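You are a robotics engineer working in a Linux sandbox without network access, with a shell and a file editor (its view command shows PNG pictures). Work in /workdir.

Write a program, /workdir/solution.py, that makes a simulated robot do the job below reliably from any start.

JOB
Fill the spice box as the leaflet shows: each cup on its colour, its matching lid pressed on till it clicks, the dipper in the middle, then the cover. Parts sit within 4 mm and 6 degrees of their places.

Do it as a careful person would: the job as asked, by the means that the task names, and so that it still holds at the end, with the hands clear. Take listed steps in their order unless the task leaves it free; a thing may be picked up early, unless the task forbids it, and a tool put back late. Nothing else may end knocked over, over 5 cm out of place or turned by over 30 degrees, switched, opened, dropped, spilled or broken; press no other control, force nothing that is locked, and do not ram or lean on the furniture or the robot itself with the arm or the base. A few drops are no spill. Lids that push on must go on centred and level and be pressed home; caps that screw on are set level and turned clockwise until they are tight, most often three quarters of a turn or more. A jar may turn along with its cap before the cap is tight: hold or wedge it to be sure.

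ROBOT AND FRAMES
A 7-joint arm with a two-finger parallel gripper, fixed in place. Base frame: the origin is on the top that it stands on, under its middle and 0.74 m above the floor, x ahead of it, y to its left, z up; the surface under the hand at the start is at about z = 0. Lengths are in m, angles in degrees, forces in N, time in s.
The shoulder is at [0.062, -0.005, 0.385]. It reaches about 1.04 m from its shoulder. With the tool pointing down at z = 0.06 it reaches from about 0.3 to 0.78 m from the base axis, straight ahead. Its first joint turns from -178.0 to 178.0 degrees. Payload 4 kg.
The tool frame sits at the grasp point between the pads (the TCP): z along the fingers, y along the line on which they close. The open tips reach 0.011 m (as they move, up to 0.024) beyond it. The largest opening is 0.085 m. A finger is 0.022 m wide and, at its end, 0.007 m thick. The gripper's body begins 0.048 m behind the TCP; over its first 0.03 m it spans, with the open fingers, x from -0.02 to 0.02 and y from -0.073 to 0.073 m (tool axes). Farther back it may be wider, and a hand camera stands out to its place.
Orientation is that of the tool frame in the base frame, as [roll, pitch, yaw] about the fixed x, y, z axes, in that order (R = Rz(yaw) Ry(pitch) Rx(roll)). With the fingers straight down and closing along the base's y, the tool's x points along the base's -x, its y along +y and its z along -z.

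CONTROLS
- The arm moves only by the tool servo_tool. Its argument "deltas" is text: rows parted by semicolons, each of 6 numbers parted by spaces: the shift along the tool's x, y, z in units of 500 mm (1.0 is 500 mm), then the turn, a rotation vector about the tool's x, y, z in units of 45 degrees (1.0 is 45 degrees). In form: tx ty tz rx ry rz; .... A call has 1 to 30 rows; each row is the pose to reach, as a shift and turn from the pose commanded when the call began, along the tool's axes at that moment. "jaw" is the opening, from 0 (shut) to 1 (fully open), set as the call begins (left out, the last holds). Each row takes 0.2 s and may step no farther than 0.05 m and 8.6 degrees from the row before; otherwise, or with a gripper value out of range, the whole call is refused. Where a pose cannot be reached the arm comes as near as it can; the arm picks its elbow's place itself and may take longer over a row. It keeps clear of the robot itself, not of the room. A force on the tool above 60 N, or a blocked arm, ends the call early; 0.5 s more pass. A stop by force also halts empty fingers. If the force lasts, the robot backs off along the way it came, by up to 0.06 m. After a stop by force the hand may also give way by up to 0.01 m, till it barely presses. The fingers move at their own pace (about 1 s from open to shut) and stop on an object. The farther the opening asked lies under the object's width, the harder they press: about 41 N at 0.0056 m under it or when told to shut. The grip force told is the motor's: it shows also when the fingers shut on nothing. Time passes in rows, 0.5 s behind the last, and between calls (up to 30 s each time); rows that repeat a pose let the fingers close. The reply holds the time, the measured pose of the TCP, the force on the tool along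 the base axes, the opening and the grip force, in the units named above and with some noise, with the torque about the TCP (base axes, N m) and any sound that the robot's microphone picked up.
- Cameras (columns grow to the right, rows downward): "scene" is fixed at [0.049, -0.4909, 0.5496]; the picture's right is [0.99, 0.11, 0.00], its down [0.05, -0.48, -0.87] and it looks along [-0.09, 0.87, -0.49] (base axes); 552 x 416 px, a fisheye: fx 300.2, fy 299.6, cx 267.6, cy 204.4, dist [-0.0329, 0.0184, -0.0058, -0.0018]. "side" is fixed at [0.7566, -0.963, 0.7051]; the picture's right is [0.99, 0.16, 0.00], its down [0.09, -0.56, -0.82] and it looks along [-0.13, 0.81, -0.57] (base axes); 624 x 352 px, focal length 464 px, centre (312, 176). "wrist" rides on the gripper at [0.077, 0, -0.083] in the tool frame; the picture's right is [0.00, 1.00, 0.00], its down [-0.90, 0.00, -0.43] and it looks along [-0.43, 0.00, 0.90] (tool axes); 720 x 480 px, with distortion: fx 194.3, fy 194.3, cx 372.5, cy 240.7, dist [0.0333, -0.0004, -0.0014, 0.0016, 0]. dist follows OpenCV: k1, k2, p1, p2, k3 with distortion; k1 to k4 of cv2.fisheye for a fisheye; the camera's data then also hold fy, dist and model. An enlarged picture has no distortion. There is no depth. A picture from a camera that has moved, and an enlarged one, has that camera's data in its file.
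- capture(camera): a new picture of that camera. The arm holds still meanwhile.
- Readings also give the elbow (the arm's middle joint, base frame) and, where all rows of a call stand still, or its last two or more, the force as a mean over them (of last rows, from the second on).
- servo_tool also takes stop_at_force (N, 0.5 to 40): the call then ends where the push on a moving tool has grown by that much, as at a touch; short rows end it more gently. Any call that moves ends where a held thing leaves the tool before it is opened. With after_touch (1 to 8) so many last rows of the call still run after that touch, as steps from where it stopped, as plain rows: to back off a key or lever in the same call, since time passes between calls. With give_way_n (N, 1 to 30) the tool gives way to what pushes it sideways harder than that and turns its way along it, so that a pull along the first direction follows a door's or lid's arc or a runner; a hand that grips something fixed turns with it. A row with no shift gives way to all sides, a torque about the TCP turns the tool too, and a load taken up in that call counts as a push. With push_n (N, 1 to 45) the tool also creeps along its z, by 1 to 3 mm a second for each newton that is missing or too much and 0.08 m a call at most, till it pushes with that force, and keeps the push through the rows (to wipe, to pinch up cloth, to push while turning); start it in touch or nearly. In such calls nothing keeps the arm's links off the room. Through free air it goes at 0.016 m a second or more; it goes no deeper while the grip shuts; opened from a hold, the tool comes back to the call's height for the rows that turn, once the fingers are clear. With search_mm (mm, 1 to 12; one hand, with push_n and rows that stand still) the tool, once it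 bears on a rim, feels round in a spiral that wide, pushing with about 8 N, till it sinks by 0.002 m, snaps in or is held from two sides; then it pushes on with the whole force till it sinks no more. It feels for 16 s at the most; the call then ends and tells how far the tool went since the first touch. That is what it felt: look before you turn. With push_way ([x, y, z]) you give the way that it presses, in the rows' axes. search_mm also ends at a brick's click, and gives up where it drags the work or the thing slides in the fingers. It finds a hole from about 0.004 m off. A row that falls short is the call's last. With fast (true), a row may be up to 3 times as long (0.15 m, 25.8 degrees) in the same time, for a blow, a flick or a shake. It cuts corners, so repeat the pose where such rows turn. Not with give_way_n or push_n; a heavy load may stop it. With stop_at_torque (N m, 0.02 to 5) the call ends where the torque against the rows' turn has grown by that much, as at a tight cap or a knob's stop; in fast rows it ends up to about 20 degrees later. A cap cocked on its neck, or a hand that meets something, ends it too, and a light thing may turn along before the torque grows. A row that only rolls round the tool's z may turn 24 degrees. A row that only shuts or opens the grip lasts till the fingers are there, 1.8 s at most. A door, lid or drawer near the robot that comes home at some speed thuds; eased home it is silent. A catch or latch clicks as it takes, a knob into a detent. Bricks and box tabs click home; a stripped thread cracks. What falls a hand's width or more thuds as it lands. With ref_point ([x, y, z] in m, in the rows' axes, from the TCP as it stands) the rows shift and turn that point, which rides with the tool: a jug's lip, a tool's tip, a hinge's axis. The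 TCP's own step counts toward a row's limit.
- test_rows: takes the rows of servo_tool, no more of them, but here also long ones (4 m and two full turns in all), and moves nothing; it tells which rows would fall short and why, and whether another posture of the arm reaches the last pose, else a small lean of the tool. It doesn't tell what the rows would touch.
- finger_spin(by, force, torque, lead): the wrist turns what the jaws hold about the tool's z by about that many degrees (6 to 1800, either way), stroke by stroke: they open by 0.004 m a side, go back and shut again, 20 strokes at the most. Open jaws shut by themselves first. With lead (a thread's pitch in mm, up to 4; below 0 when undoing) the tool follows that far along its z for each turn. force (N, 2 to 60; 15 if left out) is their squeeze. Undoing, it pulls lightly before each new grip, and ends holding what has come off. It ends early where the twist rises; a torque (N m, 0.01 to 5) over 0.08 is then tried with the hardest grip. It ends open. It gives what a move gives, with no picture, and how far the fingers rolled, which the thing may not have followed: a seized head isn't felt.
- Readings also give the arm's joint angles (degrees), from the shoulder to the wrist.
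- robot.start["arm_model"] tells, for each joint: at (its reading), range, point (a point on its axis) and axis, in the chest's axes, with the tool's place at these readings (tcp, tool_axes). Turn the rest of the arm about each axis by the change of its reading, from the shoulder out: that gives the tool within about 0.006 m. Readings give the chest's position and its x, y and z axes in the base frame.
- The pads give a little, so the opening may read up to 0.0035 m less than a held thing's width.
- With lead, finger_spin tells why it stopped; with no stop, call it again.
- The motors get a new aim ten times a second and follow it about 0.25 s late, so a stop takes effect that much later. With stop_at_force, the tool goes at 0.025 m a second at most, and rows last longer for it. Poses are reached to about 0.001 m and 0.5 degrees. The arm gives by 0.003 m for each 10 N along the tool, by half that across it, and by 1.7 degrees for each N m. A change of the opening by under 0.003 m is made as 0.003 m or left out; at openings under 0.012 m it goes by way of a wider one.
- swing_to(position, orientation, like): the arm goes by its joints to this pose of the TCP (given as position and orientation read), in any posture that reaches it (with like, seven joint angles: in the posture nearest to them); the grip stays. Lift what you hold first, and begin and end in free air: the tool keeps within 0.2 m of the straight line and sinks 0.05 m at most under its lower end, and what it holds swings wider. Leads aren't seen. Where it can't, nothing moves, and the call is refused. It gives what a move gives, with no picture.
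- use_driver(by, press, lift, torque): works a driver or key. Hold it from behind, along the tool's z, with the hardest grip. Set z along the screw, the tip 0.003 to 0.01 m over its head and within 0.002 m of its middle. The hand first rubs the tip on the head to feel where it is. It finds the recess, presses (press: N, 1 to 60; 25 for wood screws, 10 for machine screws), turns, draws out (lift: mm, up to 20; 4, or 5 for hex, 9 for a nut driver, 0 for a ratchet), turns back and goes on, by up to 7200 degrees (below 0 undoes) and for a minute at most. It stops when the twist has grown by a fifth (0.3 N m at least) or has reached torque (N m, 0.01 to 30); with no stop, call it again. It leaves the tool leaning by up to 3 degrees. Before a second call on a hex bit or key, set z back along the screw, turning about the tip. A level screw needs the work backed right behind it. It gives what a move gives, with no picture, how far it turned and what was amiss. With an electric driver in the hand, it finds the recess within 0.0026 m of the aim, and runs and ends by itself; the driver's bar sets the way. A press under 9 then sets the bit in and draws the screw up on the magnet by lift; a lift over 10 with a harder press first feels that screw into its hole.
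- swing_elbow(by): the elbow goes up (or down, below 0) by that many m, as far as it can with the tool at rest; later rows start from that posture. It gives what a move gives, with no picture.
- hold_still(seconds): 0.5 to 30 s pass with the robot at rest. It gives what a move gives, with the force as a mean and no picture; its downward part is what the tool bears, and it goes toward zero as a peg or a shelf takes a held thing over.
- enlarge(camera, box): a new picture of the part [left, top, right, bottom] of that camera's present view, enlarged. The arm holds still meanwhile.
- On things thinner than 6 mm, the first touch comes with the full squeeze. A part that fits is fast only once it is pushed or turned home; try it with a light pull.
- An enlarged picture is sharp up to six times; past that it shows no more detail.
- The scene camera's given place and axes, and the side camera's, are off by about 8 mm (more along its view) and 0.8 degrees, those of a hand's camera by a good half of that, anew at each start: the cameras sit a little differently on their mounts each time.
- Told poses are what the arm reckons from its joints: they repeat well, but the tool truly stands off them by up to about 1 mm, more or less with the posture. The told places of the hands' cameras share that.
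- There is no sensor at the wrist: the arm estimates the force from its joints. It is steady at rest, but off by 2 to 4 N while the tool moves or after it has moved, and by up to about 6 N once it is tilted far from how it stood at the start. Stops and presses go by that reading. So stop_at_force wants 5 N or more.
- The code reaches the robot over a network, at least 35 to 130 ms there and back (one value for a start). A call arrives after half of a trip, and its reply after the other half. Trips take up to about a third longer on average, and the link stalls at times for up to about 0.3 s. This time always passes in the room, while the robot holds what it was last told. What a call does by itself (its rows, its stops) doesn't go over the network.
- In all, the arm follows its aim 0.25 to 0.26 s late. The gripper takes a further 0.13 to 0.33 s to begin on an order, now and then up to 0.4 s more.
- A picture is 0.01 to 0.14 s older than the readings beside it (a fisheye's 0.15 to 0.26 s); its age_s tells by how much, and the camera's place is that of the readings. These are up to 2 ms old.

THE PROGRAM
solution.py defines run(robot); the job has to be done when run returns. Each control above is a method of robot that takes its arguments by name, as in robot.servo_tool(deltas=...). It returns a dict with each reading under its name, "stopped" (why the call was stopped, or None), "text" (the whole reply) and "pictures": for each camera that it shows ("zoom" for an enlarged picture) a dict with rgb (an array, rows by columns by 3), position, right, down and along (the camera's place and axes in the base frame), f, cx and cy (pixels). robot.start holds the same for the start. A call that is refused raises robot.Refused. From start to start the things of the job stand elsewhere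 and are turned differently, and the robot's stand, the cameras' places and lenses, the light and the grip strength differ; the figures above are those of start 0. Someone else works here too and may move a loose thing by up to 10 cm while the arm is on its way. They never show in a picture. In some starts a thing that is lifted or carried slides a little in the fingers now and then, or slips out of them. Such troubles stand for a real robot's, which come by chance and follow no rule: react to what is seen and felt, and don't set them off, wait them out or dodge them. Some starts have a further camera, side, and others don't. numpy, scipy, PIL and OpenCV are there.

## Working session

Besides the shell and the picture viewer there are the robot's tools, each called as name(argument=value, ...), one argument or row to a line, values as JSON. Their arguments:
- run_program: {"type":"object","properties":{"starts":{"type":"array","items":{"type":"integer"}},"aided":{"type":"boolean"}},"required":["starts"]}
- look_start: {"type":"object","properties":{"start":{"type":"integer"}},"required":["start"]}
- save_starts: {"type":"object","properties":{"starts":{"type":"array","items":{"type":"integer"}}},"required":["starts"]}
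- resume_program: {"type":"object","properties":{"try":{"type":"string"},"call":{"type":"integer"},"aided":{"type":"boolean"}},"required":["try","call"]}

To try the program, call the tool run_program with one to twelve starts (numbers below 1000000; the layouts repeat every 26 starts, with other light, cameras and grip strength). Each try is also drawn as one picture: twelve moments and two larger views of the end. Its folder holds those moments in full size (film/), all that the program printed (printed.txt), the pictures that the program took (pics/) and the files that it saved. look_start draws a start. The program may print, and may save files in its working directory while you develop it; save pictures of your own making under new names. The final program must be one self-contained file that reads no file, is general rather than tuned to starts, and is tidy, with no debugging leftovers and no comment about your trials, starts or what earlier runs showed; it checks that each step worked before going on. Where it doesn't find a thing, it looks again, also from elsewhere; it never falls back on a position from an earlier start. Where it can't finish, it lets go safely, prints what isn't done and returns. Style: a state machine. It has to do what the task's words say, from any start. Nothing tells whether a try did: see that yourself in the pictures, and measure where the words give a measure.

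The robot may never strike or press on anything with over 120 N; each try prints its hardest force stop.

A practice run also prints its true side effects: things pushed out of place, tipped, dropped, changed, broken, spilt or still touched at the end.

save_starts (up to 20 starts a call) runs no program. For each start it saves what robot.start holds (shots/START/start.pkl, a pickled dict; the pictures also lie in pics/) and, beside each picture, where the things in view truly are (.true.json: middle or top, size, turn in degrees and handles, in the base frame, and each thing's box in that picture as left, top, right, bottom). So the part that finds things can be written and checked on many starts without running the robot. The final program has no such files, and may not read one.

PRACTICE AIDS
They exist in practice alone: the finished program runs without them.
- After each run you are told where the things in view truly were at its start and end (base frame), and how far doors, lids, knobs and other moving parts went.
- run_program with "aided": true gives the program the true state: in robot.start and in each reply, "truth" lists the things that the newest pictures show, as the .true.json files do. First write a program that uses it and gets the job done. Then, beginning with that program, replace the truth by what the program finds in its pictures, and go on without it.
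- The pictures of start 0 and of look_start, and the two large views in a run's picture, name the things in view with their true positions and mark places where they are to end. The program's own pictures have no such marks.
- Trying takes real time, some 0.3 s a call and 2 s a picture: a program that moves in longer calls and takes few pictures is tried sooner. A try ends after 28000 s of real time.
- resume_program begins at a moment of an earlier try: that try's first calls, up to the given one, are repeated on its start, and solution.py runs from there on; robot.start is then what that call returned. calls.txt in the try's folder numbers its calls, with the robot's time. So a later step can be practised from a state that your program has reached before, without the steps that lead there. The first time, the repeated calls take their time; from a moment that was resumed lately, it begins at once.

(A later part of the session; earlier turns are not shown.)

View /workdir/v/a.png

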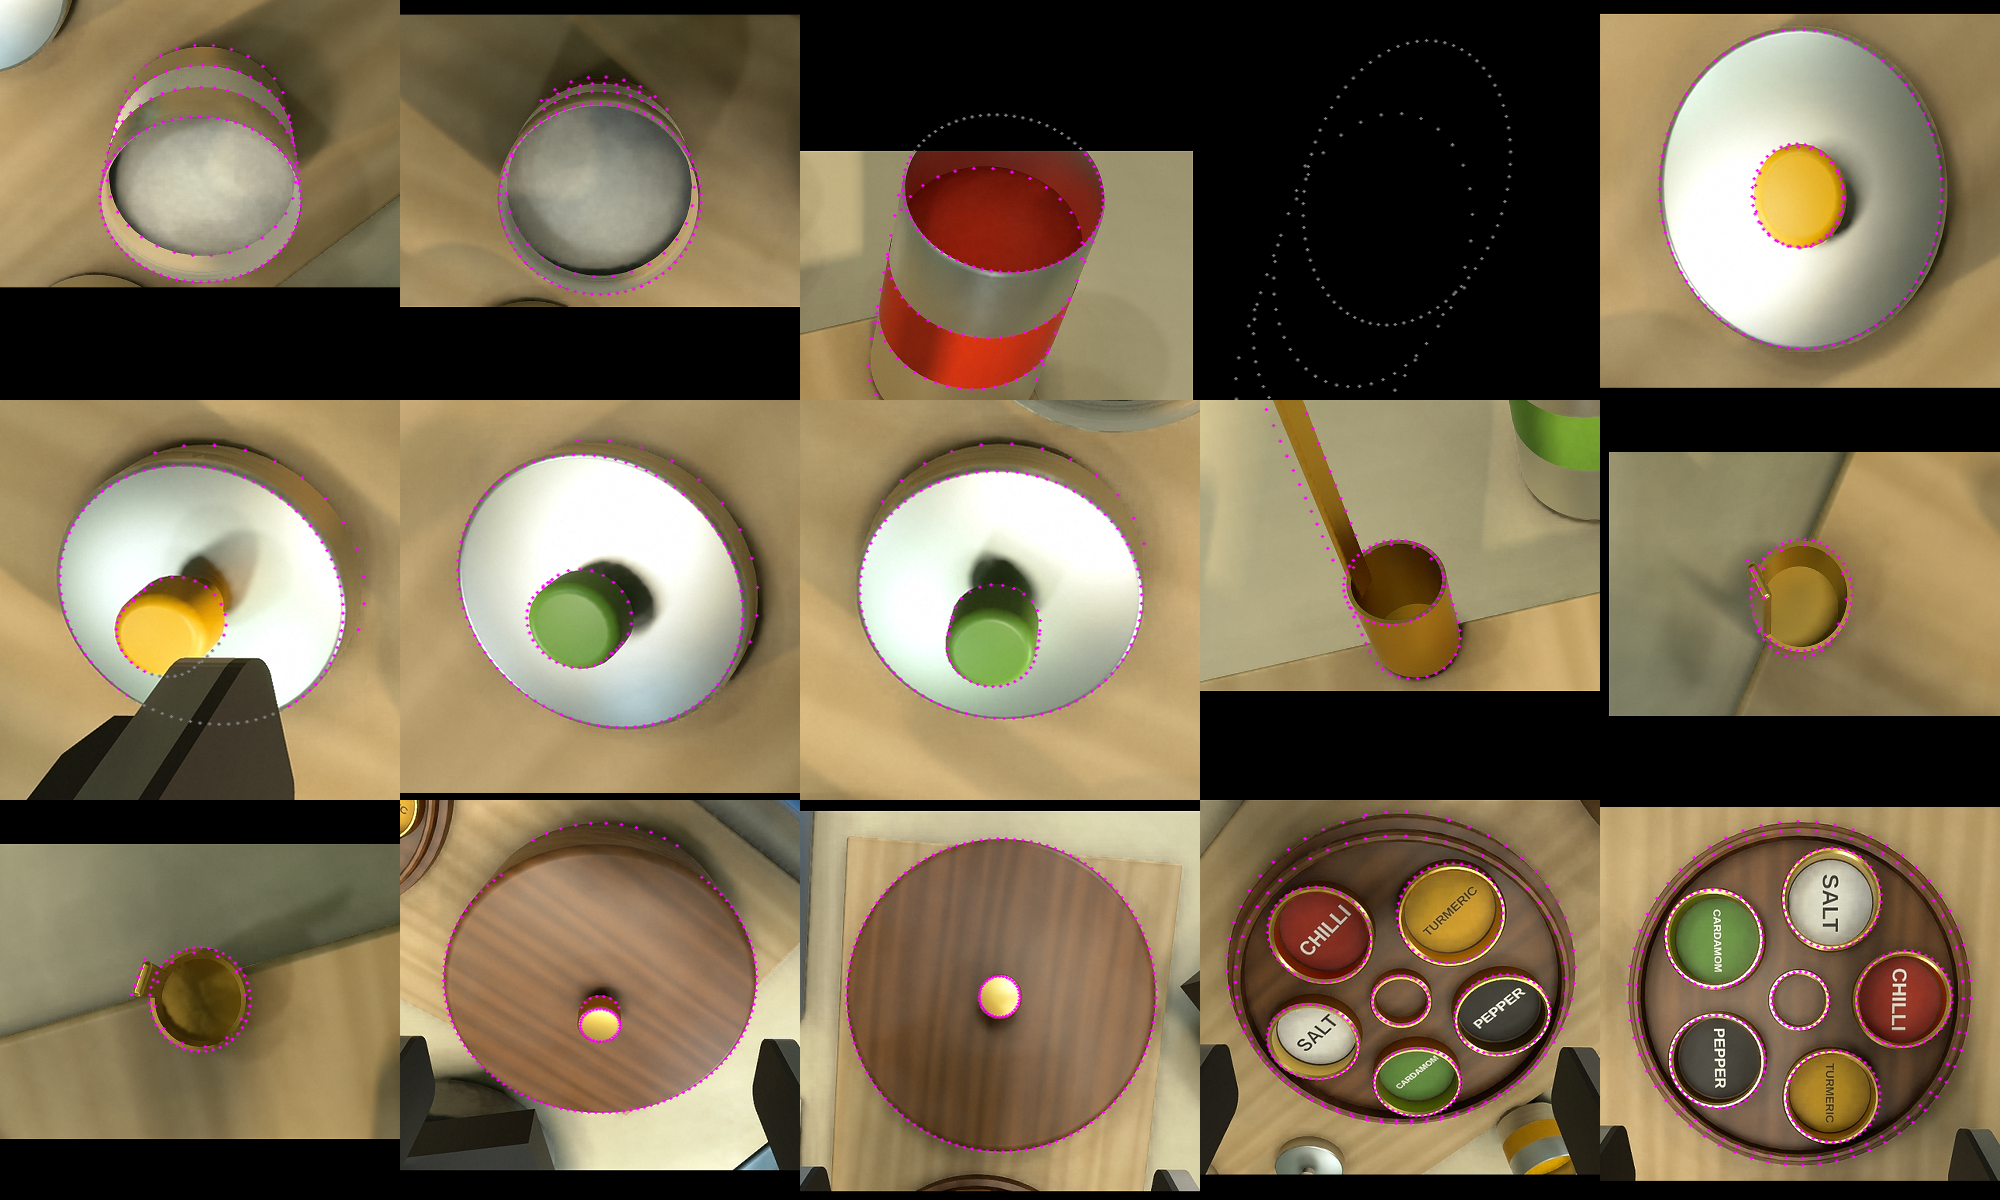

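```bash
cd /workdir; ls; ls src runs; cat src/a_base.py src/b_arm.py
```

```text
__pycache__
core.py
data
dev.py
geo0.py
lay.py
lay.txt
lib0.py
m1.py
m2.py
m3.py
m4.npy
mont.py
pics
runs
shots
solution.py
src
start0
t1.py
v
runs:
003_start15
004_start4
005_start4
006_start4
007_start4
008_start0
008_start19

src:
a_base.py
b_arm.py
c_eye.py
d_shape.py
z_collect.py
"""Fill the spice box: five cups, five lids, the dipper and the cover, in that order.

All that is known of the room comes from the hand camera. Each thing is found by fitting a model
of its edges to enlarged pictures, and is measured anew before it is gripped, while it is held and
after it is let go. A state machine (class Job) takes the steps one by one and checks each.

Lengths are in m and angles in degrees unless said otherwise. A pose is a 4 x 4 matrix. A thing's
own frame has its origin in the middle of its foot and its z along its axis.
"""
import itertools
from dataclasses import dataclass, field
from functools import cached_property

import cv2
import numpy as np
from scipy.ndimage import maximum_filter
from scipy.optimize import least_squares, linear_sum_assignment
from scipy.spatial.transform import Rotation

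UP = np.array([0.0, 0.0, 1.0])


# ---------------------------------------------------------------------------------------------
# Poses
# ---------------------------------------------------------------------------------------------

def norm(v, keepdims=False):
    return np.sqrt(np.sum(np.square(v), axis=-1, keepdims=keepdims))


def unit(v):
    return v / np.maximum(norm(v, keepdims=True), 1e-12)


def wrap(angle):
    return (angle + 180.0) % 360.0 - 180.0


def heading(angle):
    """The level unit vector(s) at this bearing."""
    angle = np.radians(angle)
    return np.stack([np.cos(angle), np.sin(angle), np.zeros_like(angle)], axis=-1)


def bearing(v):
    return np.degrees(np.arctan2(v[..., 1], v[..., 0]))


def angle_between(a, b):
    return np.degrees(np.arccos(np.clip(np.sum(unit(a) * unit(b), axis=-1), -1.0, 1.0)))


def frame(origin=(0.0, 0.0, 0.0), axes=np.eye(3)):
    """The pose(s) with this origin and these axes (as columns)."""
    origin = np.asarray(origin, float)
    pose = np.zeros(np.broadcast_shapes(origin.shape[:-1], axes.shape[:-2]) + (4, 4))
    pose[..., :3, :3], pose[..., :3, 3], pose[..., 3, 3] = axes, origin, 1.0
    return pose


def turn(vector):
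    """The pose(s) turned by this rotation vector, in degrees."""
    vector = np.array(vector, float)
    axes = Rotation.from_rotvec(vector.reshape(-1, 3), degrees=True).as_matrix()
    return frame(axes=axes.reshape(vector.shape[:-1] + (3, 3)))


def spin(angle):
    return turn(np.multiply.outer(angle, UP))


def pitch(angle):
    return turn(np.multiply.outer(angle, [0.0, 1.0, 0.0]))


def turn_of(pose):
    """The rotation vector of a pose, in degrees."""
    return Rotation.from_matrix(pose[..., :3, :3]).as_rotvec(degrees=True)


def origin(pose):
    return pose[..., :3, 3]


def axis(pose):
    return pose[..., :3, 2]


def tilt(pose):
    return angle_between(axis(pose), UP)


def inverse(pose):
    return np.linalg.inv(pose)


def shifted(pose, by):
    return frame(origin(pose) + by, pose[..., :3, :3])


def raised(pose, by):
    return shifted(pose, np.multiply.outer(by, UP))


def carry(pose, points):
    """Points given in the frame of the pose(s), in the frame that the pose is given in."""
    return points @ np.swapaxes(pose[..., :3, :3], -1, -2) + origin(pose)[..., None, :]


def swing(start, end):
    """The rotation vector that takes one direction to another by the shortest way."""
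    return unit(np.cross(start, end)) * angle_between(start, end)[..., None]


def levelled(pose):
    """The pose set upright about its origin."""
    return frame(origin(pose), (turn(swing(axis(pose), UP)) @ pose)[..., :3, :3])


def grid(*ranges):
    return np.array(list(itertools.product(*ranges)), float)


def around(reach, step):
    """Even steps from -reach to reach, zero among them."""
    count = int(round(reach / step))
    return np.arange(-count, count + 1) * step


# ---------------------------------------------------------------------------------------------
# The arm and the hand
# ---------------------------------------------------------------------------------------------

SHOULDER = np.array([0.06, 0.0, 0.385])
UPPER_ARM, FOREARM, HAND_LENGTH = 0.421, 0.314, 0.31
WRIST_SPAN = (0.252, 0.724)       # from the shoulder to the wrist, a little inside the joints' ranges
MAX_TWIST, MAX_BEND = 160.0, 112.0
FULL_OPENING = 0.085
FINGERS_DOWN = turn([180.0, 0.0, 0.0])


def hand_pose(position, yaw, lean=0.0):
    """The tool with its camera toward yaw and its fingers leaning that way by lean."""
    return shifted(spin(yaw) @ FINGERS_DOWN @ pitch(lean), position)


def wrist_of(tool):
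    return origin(tool) - HAND_LENGTH * axis(tool) - SHOULDER


def yaw_and_lean(tool):
    """Split the tool's attitude into a yaw and a lean (a rotation vector in the yawed frame)."""
    lean = swing(-UP, axis(tool))
    yaw = bearing((turn(-lean) @ tool)[..., :3, 0])
    return yaw, np.einsum('...ij,...j->...i', spin(-yaw)[..., :3, :3], lean)


def twist_of(tool):
    """How far the camera's side of the hand is turned from facing away from the robot."""
    return wrap(yaw_and_lean(tool)[0] - bearing(wrist_of(tool)))


def arm_slack(tool):
    """By how much the arm reaches the pose(s), in m; 1 degree counts as 2 mm. Below 0 it doesn't."""
    wrist = wrist_of(tool)
    span = norm(wrist)
    at_wrist = np.arccos(np.clip((FOREARM ** 2 + span ** 2 - UPPER_ARM ** 2) / (2 * FOREARM * span), -1, 1))
    slope = np.arcsin(wrist[..., 2] / span) - at_wrist
    forearm = heading(bearing(wrist)) * np.cos(slope)[..., None] + np.multiply.outer(np.sin(slope), UP)
    return np.minimum.reduce([span - WRIST_SPAN[0], WRIST_SPAN[1] - span,
                              0.002 * (MAX_BEND - angle_between(forearm, axis(tool)))])


def fingertip(opening):
    """How far the tips reach beyond the TCP: they swing on links as the jaws close."""
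    return np.sqrt(0.0572 ** 2 - (opening / 2 - 0.005) ** 2) - 0.0325


def hand_blocks(opening):
    """The fingers and the palm as convex blocks in the tool frame: (half width, outline in y, z)."""
    pad, tip = opening / 2, fingertip(opening)
    finger = [(0.011, [(pad, tip), (pad + 0.007, tip), (pad + 0.007, tip - 0.038), (pad, tip - 0.038)]),
              (0.008, [(pad + 0.007, tip - 0.008), (pad + 0.012, tip - 0.018), (pad + 0.016, tip - 0.04),
                       (pad + 0.007, tip - 0.04)]),
              (0.0195, [(pad + 0.002, tip - 0.046), (pad + 0.016, tip - 0.043), (pad + 0.03, tip - 0.054),
                        (0.052 + pad / 2, -0.062), (0.04, -0.1), (0.006, -0.07)])]
    blocks = [(half, np.array(outline) * [side, 1]) for half, outline in finger for side in (-1, 1)]
    return blocks + [(0.03, np.array([(-0.035, -0.06), (0.035, -0.06), (0.035, -0.07), (-0.035, -0.07)]))]


def hand_points(opening):
    """Points on the skin of the hand, its cameras and the wrist, in the tool frame."""
    points = []
    for half, outline in hand_blocks(opening):
        for a, b in zip(outline, np.roll(outline, -1, axis=0)):
            edge = np.linspace(a, b, 1 + int(norm(b - a) / 0.012), endpoint=False)
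            points += [(x, y, z) for y, z in edge for x in (-half, 0.0, half)]
    points += list(grid([0.055, 0.08, 0.105], [-0.03, 0.0, 0.03], [-0.07, -0.12]))
    points += list(grid([0.085], [-0.05, 0.0, 0.05], [-0.15, -0.2]))
    points += [0.048 * heading(a) - z * UP for a in range(0, 360, 45) for z in (0.1, 0.16, 0.23, 0.31)]
    return np.array(points)


class Trouble(Exception):
    """A step did not work."""


class Arm:
    """Moves the tool through poses in the base frame and keeps the latest readings."""

    STEP, TURN, ROWS = 0.045, 8.0, 20

    def __init__(self, robot):
        self.robot, self.reply, self.heard = robot, robot.start, ''
        self.aim = self.pose

    @property
    def pose(self):
        axes = Rotation.from_euler('xyz', self.reply['orientation'], degrees=True).as_matrix()
        return frame(self.reply['position'], axes)

    @property
    def opening(self):
        return self.reply['opening']

    @property
    def twist(self):
        """The twist of the hand; near half a turn, the wrist joints tell which way round it got there."""
        twist, joints = twist_of(self.aim), self.reply['joint angles']
        if abs(twist) > 135 and twist * (joints[6] + joints[4] * np.cos(np.radians(joints[5]))) < 0:
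            twist -= np.sign(twist) * 360
        return twist

    def _send(self, poses, **options):
        steps = inverse(self.aim) @ np.array(poses)
        rows = np.hstack([origin(steps) / 0.5, turn_of(steps) / 45.0])
        deltas = '; '.join(' '.join(f'{value:.6f}' for value in row) for row in rows)
        self.reply = self.robot.servo_tool(deltas=deltas, **options)
        self.heard += ' '.join(line for line in self.reply['text'].splitlines() if line.startswith('heard'))
        self.aim = self.pose if self.reply['stopped'] else poses[-1]
        return not self.reply['stopped']

    def follow(self, path, step=STEP, opening=None, **options):
        """Go through these poses on straight lines, a step a row. False if the move was stopped."""
        poses, last = [], self.aim
        for goal in path:
            way = inverse(last) @ goal
            count = int(max(norm(origin(way)) / step, norm(turn_of(way)) / self.TURN)) + 1
            poses += [last @ shifted(turn(part * turn_of(way)), part * origin(way))
                      for part in np.arange(1, count + 1) / count]
            last = goal
        poses.append(last)
        if opening is not None:
            options['jaw'] = float(min(opening / FULL_OPENING, 1.0))
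        calls = np.array_split(np.array(poses), (len(poses) - 1) // self.ROWS + 1)
        return all(self._send(rows, **options) for rows in calls)

    def go(self, *path, step=STEP, opening=None):
        """Move through free air."""
        if not self.follow(path, step, opening):
            raise Trouble(f'the arm was stopped on its way ({self.reply["stopped"]})')
        miss = inverse(self.aim) @ self.pose
        if norm(origin(miss)) > 0.004 or norm(turn_of(miss)) > 2.0:
            self.aim = self.pose
            raise Trouble('the arm fell short of its goal')
        self.aim = self.aim @ shifted(turn(turn_of(miss) / 3), origin(miss) / 3)

    def feel(self, goal, force, step=0.002):
        """Move slowly toward the goal. True if the push grew by that force on the way."""
        return not self.follow([goal], step, stop_at_force=force)

    def jaws(self, opening):
        """Drive the fingers to this opening and wait till they rest."""
        self._send([self.aim], jaw=float(np.clip(opening / FULL_OPENING, 0.0, 1.0)))
```

```bash
cd /workdir; cat src/c_eye.py src/d_shape.py src/z_collect.py
```

```text
# ---------------------------------------------------------------------------------------------
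# The hand camera
# ---------------------------------------------------------------------------------------------

def camera_pose(picture):
    axes = np.column_stack([picture['right'], picture['down'], picture['along']])
    return frame(picture['position'], Rotation.from_matrix(axes).as_matrix())


def sample(image, pixels):
    """The image's values at these pixels (an array of any shape, by 2); 0 outside it."""
    flat = np.ascontiguousarray(pixels, np.float32).reshape(-1, 2)
    padded = np.vstack([flat, np.zeros((-len(flat) % 1024, 2), np.float32)]).reshape(-1, 1024, 2)
    values = cv2.remap(image, padded, None, cv2.INTER_LINEAR, borderMode=cv2.BORDER_CONSTANT)
    return values.reshape((-1,) + image.shape[2:])[:len(flat)].reshape(pixels.shape[:-1] + image.shape[2:])


class Shot:
    """An enlarged picture, which has no distortion, and where it was taken from."""

    def __init__(self, eye, picture, opening):
        self.eye, self.opening, self.rgb = eye, opening, picture['rgb']
        self.told, self.f = camera_pose(picture), picture['f']
        self.centre = np.array([picture['cx'], picture['cy']])
        self._fields = {}

    @property
    def pose(self):
        return self.told @ self.eye.error

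    @property
    def tool(self):
        return self.told @ inverse(self.eye.told_mount)

    def pixels(self, points, pose=None):
        pose = self.pose if pose is None else pose
        seen = (points - origin(pose)) @ pose[:3, :3]
        return seen[..., :2] / np.maximum(seen[..., 2:], 1e-3) * self.f + self.centre

    def rays(self, pixels):
        flat = (np.asarray(pixels, float) - self.centre) / self.f
        return unit(np.concatenate([flat, np.ones_like(flat[..., :1])], axis=-1) @ self.pose[:3, :3].T)

    def scale(self, point):
        """Pixels a metre at this point."""
        return self.f / max((point - origin(self.pose)) @ axis(self.pose), 0.02)

    def shows(self, points):
        return sample(self.clear, self.pixels(points)) > 0.99

    @cached_property
    def clear(self):
        """1 where the picture is not covered by the hand."""
        mask = np.ones(self.rgb.shape[:2], np.uint8)
        for half, outline in hand_blocks(self.opening):
            corners = carry(self.tool, np.array([(x, y, z) for y, z in outline for x in (-half, half)]))
            cv2.fillConvexPoly(mask, cv2.convexHull(self.pixels(corners).astype(np.int32)), 0)
        margin = int(self.f * (0.008 if self.eye.calibrated else 0.06))
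        mask = cv2.erode(mask, np.ones((2 * margin + 1,) * 2, np.uint8))
        mask[:3], mask[-3:], mask[:, :3], mask[:, -3:] = 0, 0, 0, 0
        return mask.astype(np.float32)

    @cached_property
    def smooth(self):
        """The picture with its grain smoothed and its shadows brightened."""
        return cv2.GaussianBlur(np.sqrt(255.0 * (self.rgb.astype(np.float32) + 8.0)), (0, 0), 1.0)

    @cached_property
    def edges(self):
        """For each pixel, an edge's direction as a doubled angle (cos, sin), faded where it is faint."""
        dx, dy = (cv2.Sobel(self.smooth, cv2.CV_32F, *order, scale=1 / 8) for order in ((1, 0), (0, 1)))
        xx, yy, xy = (dx * dx).sum(-1), (dy * dy).sum(-1), (dx * dy).sum(-1)
        return np.dstack([xx - yy, 2 * xy]) * (self.clear / (xx + yy + self.faint ** 2))[..., None]

    @cached_property
    def faint(self):
        """The slope of colour, a pixel, from which on an edge counts."""
        slope = norm(np.diff(self.smooth[::4], axis=1))
        return float(1.2 + 2.0 * np.median(slope))

    def edge_field(self, blur):
        """The edges spread over about that many pixels."""
        level = int(round(np.log2(max(blur, 0.7)) * 2))
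        if level not in self._fields:
            blur = 2 ** (level / 2)
            self._fields[level] = cv2.GaussianBlur(self.edges, (0, 0), blur) * float(np.hypot(1, blur / 1.6))
        return self._fields[level]


class Eye:
    """The hand camera; error is how it truly sits, from its told place."""

    def __init__(self, arm):
        self.arm, self.lens = arm, arm.robot.start['pictures']['wrist']
        self.told_mount = inverse(arm.pose) @ camera_pose(self.lens)
        self.error, self.calibrated = frame(), False

    @property
    def mount(self):
        return self.told_mount @ self.error

    def enlarge(self, box):
        reply = self.arm.robot.enlarge(camera='wrist', box=[int(edge) for edge in box])
        return Shot(self, reply['pictures']['zoom'], self.arm.opening)

    def look(self, point, radius):
        """A picture that holds the ball of this radius round the point."""
        seen = carry(inverse(self.arm.pose @ self.mount), point + radius * np.vstack([np.eye(3), -np.eye(3)]))
        flat = seen[:, :2] / np.maximum(seen[:, 2:], 0.02)
        flat *= 1 + self.lens['dist'][0] * np.minimum(norm(flat, keepdims=True), 2.0) ** 2
        pixels = flat * self.lens['f'] + [self.lens['cx'], self.lens['cy']]
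        size = np.array(self.lens['rgb'].shape[1::-1])
        half = np.minimum(max(0.55 * np.ptp(pixels, axis=0).max(), size[0] / 12) * np.array([1.0, 0.85]), size / 2)
        middle = np.clip((pixels.min(0) + pixels.max(0)) / 2, half, size - half)
        return self.enlarge([*(middle - half), *(middle + half)])


# ---------------------------------------------------------------------------------------------
# The things' shapes, and fitting them to pictures
# ---------------------------------------------------------------------------------------------

BOARD_TOP, BOARD_HALF = 0.012, np.array([0.43, 0.14])
BOX_FLOOR, SEAT_CIRCLE = 0.012, 0.062
SEAT_BEARINGS = np.array([18.0, 90.0, 162.0, 234.0, 306.0])
LID_ON_CUP = 0.035                # the height of a clicked lid's foot above the cup's
CREASE, PAINT, OUTLINE, INSIDE = range(4)


def circle(radius, height, rule, count, faces=1.0, at=(0.0, 0.0)):
    """Edge points as rows: place, direction, the normals of the two faces that meet there, rule.

    The rule tells when the edge shows: a crease when either face does, paint when the wall does,
    an outline when only one face does, and an edge inside a cup when one can look in.
    """
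    out = heading(np.arange(count) * 360.0 / count)
    return np.column_stack([radius * out + [*at, height], np.cross(UP, out), out,
                            np.tile(faces * UP, (count, 1)), np.full(count, rule)])


def line(start, end, first, second, rule, count):
    places = np.linspace(start, end, count)
    rest = [*unit(np.subtract(end, start)), *first, *second, rule]
    return np.column_stack([places, np.tile(rest, (count, 1))])


def ramp(value):
    return np.clip(value / 0.1, 0.0, 1.0)


@dataclass(eq=False)
class Shape:
    edges: np.ndarray
    walls: np.ndarray             # (radius, height) of points on the outline of its round walls
    solids: list                  # cylinders that fill it: (radius, foot, top, shift along x)
    hub: float                    # the height of its plainest circle
    radius: float                 # of a ball round the hub that holds it
    round: bool = True            # whether a turn about its axis leaves it the same

    @cached_property
    def skin(self):
        """Points on the rims of its solids."""
        return np.array([r * heading(a) + [x, 0.0, z] for r, foot, top, x in self.solids
                         for z in (foot, top) for a in np.arange(0, 360, 10 if r > 0.05 else 30)])

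    def middle(self, pose):
        return origin(pose) + self.hub * axis(pose)

    def outline(self, poses, eye, thin=1):
        """The edge points, their directions and how well they show from the eye, in own frames."""
        eye = np.einsum('nji,nj->ni', poses[:, :3, :3], eye - origin(poses)).astype(np.float32)
        edges, walls = self.edges[::thin].astype(np.float32), self.walls[::thin].astype(np.float32)
        places, first, second, rule = edges[:, :3], edges[:, 6:9], edges[:, 9:12], edges[:, 12]
        away = norm(eye, keepdims=True)
        a = (eye @ first.T - np.sum(places * first, 1)) / away
        b = (eye @ second.T - np.sum(places * second, 1)) / away
        shows = np.select([rule == CREASE, rule == PAINT, rule == OUTLINE],
                          [ramp(np.maximum(a, b)), ramp(a - 0.05), ramp(0.12 - a * np.sign(b))],
                          ramp(0.05 - a) * ramp(b - 0.45))
        aside = norm(eye[:, :2], keepdims=True)
        grazing = np.arccos(np.minimum(walls[:, 0] / np.maximum(aside, 1e-6), 1.0))
        angle = np.arctan2(eye[:, 1:2], eye[:, :1]) + grazing * walls[:, 2]
        sides = np.stack([walls[:, 0] * np.cos(angle), walls[:, 0] * np.sin(angle), walls[:, 1] + 0 * angle], -1)
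        return (np.concatenate([np.broadcast_to(places, (len(eye),) + places.shape), sides], 1),
                np.vstack([edges[:, 3:6], np.tile(UP.astype(np.float32), (len(walls), 1))]),
                np.hstack([shows, ramp((aside - walls[:, 0]) / away - 0.25)]))

    def project(self, poses, shot, thin=1):
        """Its edge points in the picture: pixels, unit normals and weights."""
        camera = shot.pose
        places, directions, shows = self.outline(poses, origin(camera), thin)
        into = (inverse(camera) @ poses).astype(np.float32)
        seen, along = carry(into, places), directions @ np.swapaxes(into[:, :3, :3], 1, 2)
        flat = seen[..., :2] / np.maximum(seen[..., 2:], 1e-3)
        along = along[..., :2] - flat * along[..., 2:]
        pixels = flat * shot.f + shot.centre.astype(np.float32)
        length = norm(along)
        normals = along[..., ::-1] * np.float32([1, -1]) / np.maximum(length, 1e-6)[..., None]
        return pixels, normals, shows * np.minimum(length, 1.0)


def wall(radius, foot, top, count):
    return [(radius, height, side) for side in (-1, 1) for height in np.linspace(foot, top, count)]


def handle_edges():
    edges = [line((0.013, y * 0.004, 0.06), (0.013, -y * 0.004, 0.06), (y, 0, 0), UP, OUTLINE, 5) for y in (-1, 1)]
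    for x, y in itertools.product((-1, 1), repeat=2):
        place = (0.013 + 0.001 * x, 0.0048 * y)
        edges.append(line((*place, 0.022), (*place, 0.057), (x, 0, 0), (0, y, 0), OUTLINE, 13))
    return edges


CUP = Shape(np.vstack([circle(0.0246, 0.0417, CREASE, 72), circle(0.0243, 0.0317, INSIDE, 30),
                       circle(0.0252, 0.0277, PAINT, 48), circle(0.0252, 0.0148, PAINT, 48),
                       circle(0.025, 0.0008, CREASE, 30, -1)]),
            np.array(wall(0.025, 0.005, 0.038, 9)), [(0.025, 0.0, 0.042, 0.0)], hub=0.04, radius=0.045)
LID = Shape(np.vstack([circle(0.0264, 0.0084, CREASE, 90), circle(0.0277, 0.0, CREASE, 30, -1),
                       circle(0.0078, 0.0236, OUTLINE, 36), circle(0.008, 0.0163, OUTLINE, 24, -1)]),
            np.array(wall(0.008, 0.018, 0.022, 3)), [(0.028, 0.0, 0.0095, 0.0), (0.008, 0.0095, 0.026, 0.0)],
            hub=0.009, radius=0.034)
DIPPER = Shape(np.vstack([circle(0.014, 0.017, CREASE, 42), circle(0.0127, 0.017, INSIDE, 12),
                          circle(0.0137, 0.0005, CREASE, 30, -1), *handle_edges()]),
               np.array(wall(0.014, 0.002, 0.015, 6)), [(0.014, 0.0, 0.017, 0.0), (0.005, 0.017, 0.06, 0.013)],
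               hub=0.012, radius=0.052, round=False)
COVER = Shape(np.vstack([circle(0.1066, 0.0688, OUTLINE, 120), circle(0.107, 0.0, PAINT, 60),
                         circle(0.0125, 0.0985, CREASE, 36), circle(0.013, 0.085, PAINT, 18)]),
              np.array(wall(0.107, 0.01, 0.06, 6)), [(0.108, 0.0, 0.072, 0.0), (0.013, 0.072, 0.099, 0.0)],
              hub=0.07, radius=0.125)
BOX = Shape(np.vstack([circle(0.0285, 0.0238, CREASE, 42, at=SEAT_CIRCLE * heading(b)[:2]) for b in SEAT_BEARINGS]
                      + [circle(0.0172, 0.0205, CREASE, 30), circle(0.0978, 0.0225, CREASE, 60),
                         circle(0.107, 0.0, PAINT, 60), circle(0.107, 0.0115, OUTLINE, 60)]),
            np.zeros((0, 3)), [(0.107, 0.0, 0.024, 0.0)], hub=0.02, radius=0.11, round=False)


def match(shape, poses, shots, blur):
    """For each pose, how well the shape's edges lie on those of the pictures, give or take blur."""
    total, weight = np.zeros(len(poses)), np.zeros(len(poses))
    for shot in shots:
        edge_field = shot.edge_field(blur * shot.scale(shape.middle(poses[0])))
        for part in np.array_split(np.arange(len(poses)), len(poses) // 1500 + 1):
            pixels, normals, shows = shape.project(poses[part], shot, thin=3 if blur > 0.001 else 2)
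            found, (x, y) = sample(edge_field, pixels), np.moveaxis(normals, -1, 0)
            total[part] += np.sum(shows * (found[..., 0] * (x * x - y * y) + found[..., 1] * 2 * x * y), 1)
            weight[part] += np.sum(shows * (0.3 + 0.7 * sample(shot.clear, pixels)), 1)
    return total / (weight + 5.0)


def nudged(shape, pose, steps):
    """The pose(s) shifted and turned about the shape's hub, by steps of six numbers in base axes."""
    axes = (turn(steps[..., 3:]) @ pose)[..., :3, :3]
    return frame(shape.middle(pose) + steps[..., :3] - shape.hub * axes[..., 2], axes)


def search(shape, seeds, shots, freedom, blur, keep=12):
    """Breed the best of the seeds toward a better match. Each row of freedom is one way to vary."""
    chance, poses = np.random.default_rng(0), seeds
    for fine in (1.0, 1.0, 0.7, 0.5, 0.35):
        best = poses[np.argsort(-match(shape, poses, shots, blur * fine))[:keep]]
        steps = chance.normal(size=(len(best), 25, len(freedom))) @ freedom * 0.7 * fine
        poses = np.concatenate([best, nudged(shape, best[:, None], steps).reshape(-1, 4, 4)])
    return poses[np.argmax(match(shape, poses, shots, blur * 0.3))]


def find_edges(shape, pose, shot, reach):
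    """Seek the picture's edge across each of the shape's, within reach: offsets, and their weights."""
    pixels, normals, shows = (part[0] for part in shape.project(pose[None], shot))
    reach = max(reach * shot.scale(shape.middle(pose)), 1.5)
    across = np.linspace(-reach, reach, 21)
    probes = pixels[:, None] + across[:, None] * normals[:, None]
    aside = normals[:, None, ::-1] * [1, -1]
    slope, wrong = (norm(sample(shot.smooth, probes + way) - sample(shot.smooth, probes - way)) / 2
                    for way in (normals[:, None], aside))
    peak = (slope[:, 1:-1] >= slope[:, :-2]) & (slope[:, 1:-1] > slope[:, 2:])
    merit = peak * (np.sqrt(slope) * np.exp(-(across / reach) ** 2))[:, 1:-1]
    rows, best = np.arange(len(pixels)), merit.argmax(1) + 1
    before, here, after = (slope[rows, best + step] for step in (-1, 0, 1))
    offset = across[best] + (across[1] - across[0]) * np.clip(
        (after - before) / np.maximum(4 * here - 2 * before - 2 * after, 1e-6), -0.5, 0.5)
    sure = peak.any(1) * here ** 2 / (here ** 2 + 6 * wrong[rows, best] ** 2 + (0.6 * shot.faint) ** 2)
    return pixels + offset[:, None] * normals, normals, shows * (sample(shot.clear, pixels) > 0.99), sure


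def refine(shape, pose, shots, freedom, reaches=(0.002, 0.0012, 0.0008, 0.0008)):
    """Draw the pose onto the pictures' edges. Gives the pose and the share of its edges borne out."""
    for reach in reaches:
        trials = nudged(shape, pose, np.vstack([np.zeros(6), 0.1 * freedom]))
        misses, slopes, weights, borne, shown = [], [], [], 0.0, 0.0
        for shot in shots:
            found, normals, shows, sure = find_edges(shape, pose, shot, reach)
            scale = shot.scale(shape.middle(pose))
            miss = np.sum((shape.project(trials, shot)[0] - found) * normals, -1) / (0.4 + 0.0002 * scale)
            misses, slopes = misses + [miss[0]], slopes + [(miss[1:] - miss[0]).T / 0.1]
            weights.append(shows * sure)
            borne, shown = borne + np.sum(shows * sure * np.exp(-(miss[0] / 2.5) ** 2)), shown + shows.sum()
        miss, slope, weight = np.hstack(misses), np.vstack(slopes), np.hstack(weights)
        step = np.zeros(len(freedom))
        for _ in range(6):
            trust = slope.T * weight / (1 + (miss + slope @ step) ** 2)
            step = -np.linalg.solve(trust @ slope + np.eye(len(step)), trust @ miss)
        pose = nudged(shape, pose, step @ freedom)
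    return pose, borne / (shown + 15.0)


def freedoms(shift=(1, 1, 1), turns=(1, 1, 1)):
    """Ways for a pose to vary, along and about the base axes, in steps of 2 mm and 5 degrees."""
    ways = np.diag([*np.multiply(shift, 0.002), *np.multiply(turns, 5.0)])
    return ways[ways.any(1)]


import pickle,time
def route(start, twist, goal, n=None):
    def coords(tool, tw):
        yaw, lean = yaw_and_lean(tool); v = origin(tool)-SHOULDER
        az = bearing(v)
        return np.r_[az, norm(v[:2]), tool[2,3], tw+wrap(bearing(wrist_of(tool))-az), lean]
    a, b = coords(start, twist), coords(goal, twist_of(goal))
    n = int(max(abs(b[0]-a[0])*np.pi/180*max(a[1],b[1])/0.04, abs(b[0]-a[0]+b[3]-a[3])/7, norm(b[4:]-a[4:])/7))+1
    c = np.linspace(a,b,n+1)[1:]
    p = heading(c[:,0])*c[:,1:2]+[0.06,0,0]+np.outer(c[:,2],UP)
    return shifted(spin(c[:,0]+c[:,3])@turn(c[:,4:])@FINGERS_DOWN,p)
def run(robot):
    arm=Arm(robot); eye=Eye(arm); log=[]; t0=time.time()
    az=bearing(origin(arm.pose)-SHOULDER)
    arm.go(frame(heading(az)*0.38+[0.06,0,0.35],arm.pose[:3,:3]))
    views=[(a,0.36,10) for a in(-70,-35,0,35,70)]+[(a,0.43,35) for a in(55,18,-18,-55)]
    if az>0: views=[(-a,r,l) for a,r,l in views]
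    for a,r,l in views:
        goal=hand_pose(heading(a)*r+[0.06,0,0.35],a,l)
        arm.go(*route(arm.aim,arm.twist,goal))
        print(a,arm.reply['joint angles'],arm.reply['elbow'],round(time.time()-t0,1))
        for box in([50,20,380,320],[365,20,695,320]):
            z=robot.enlarge(camera='wrist',box=box); log.append(dict(pic=z['pictures']['zoom'],opening=arm.opening,truth=z.get('truth')))
    start={k:v for k,v in robot.start.items()}
    pickle.dump(dict(start=start,log=log),open('survey.pkl','wb'))
```

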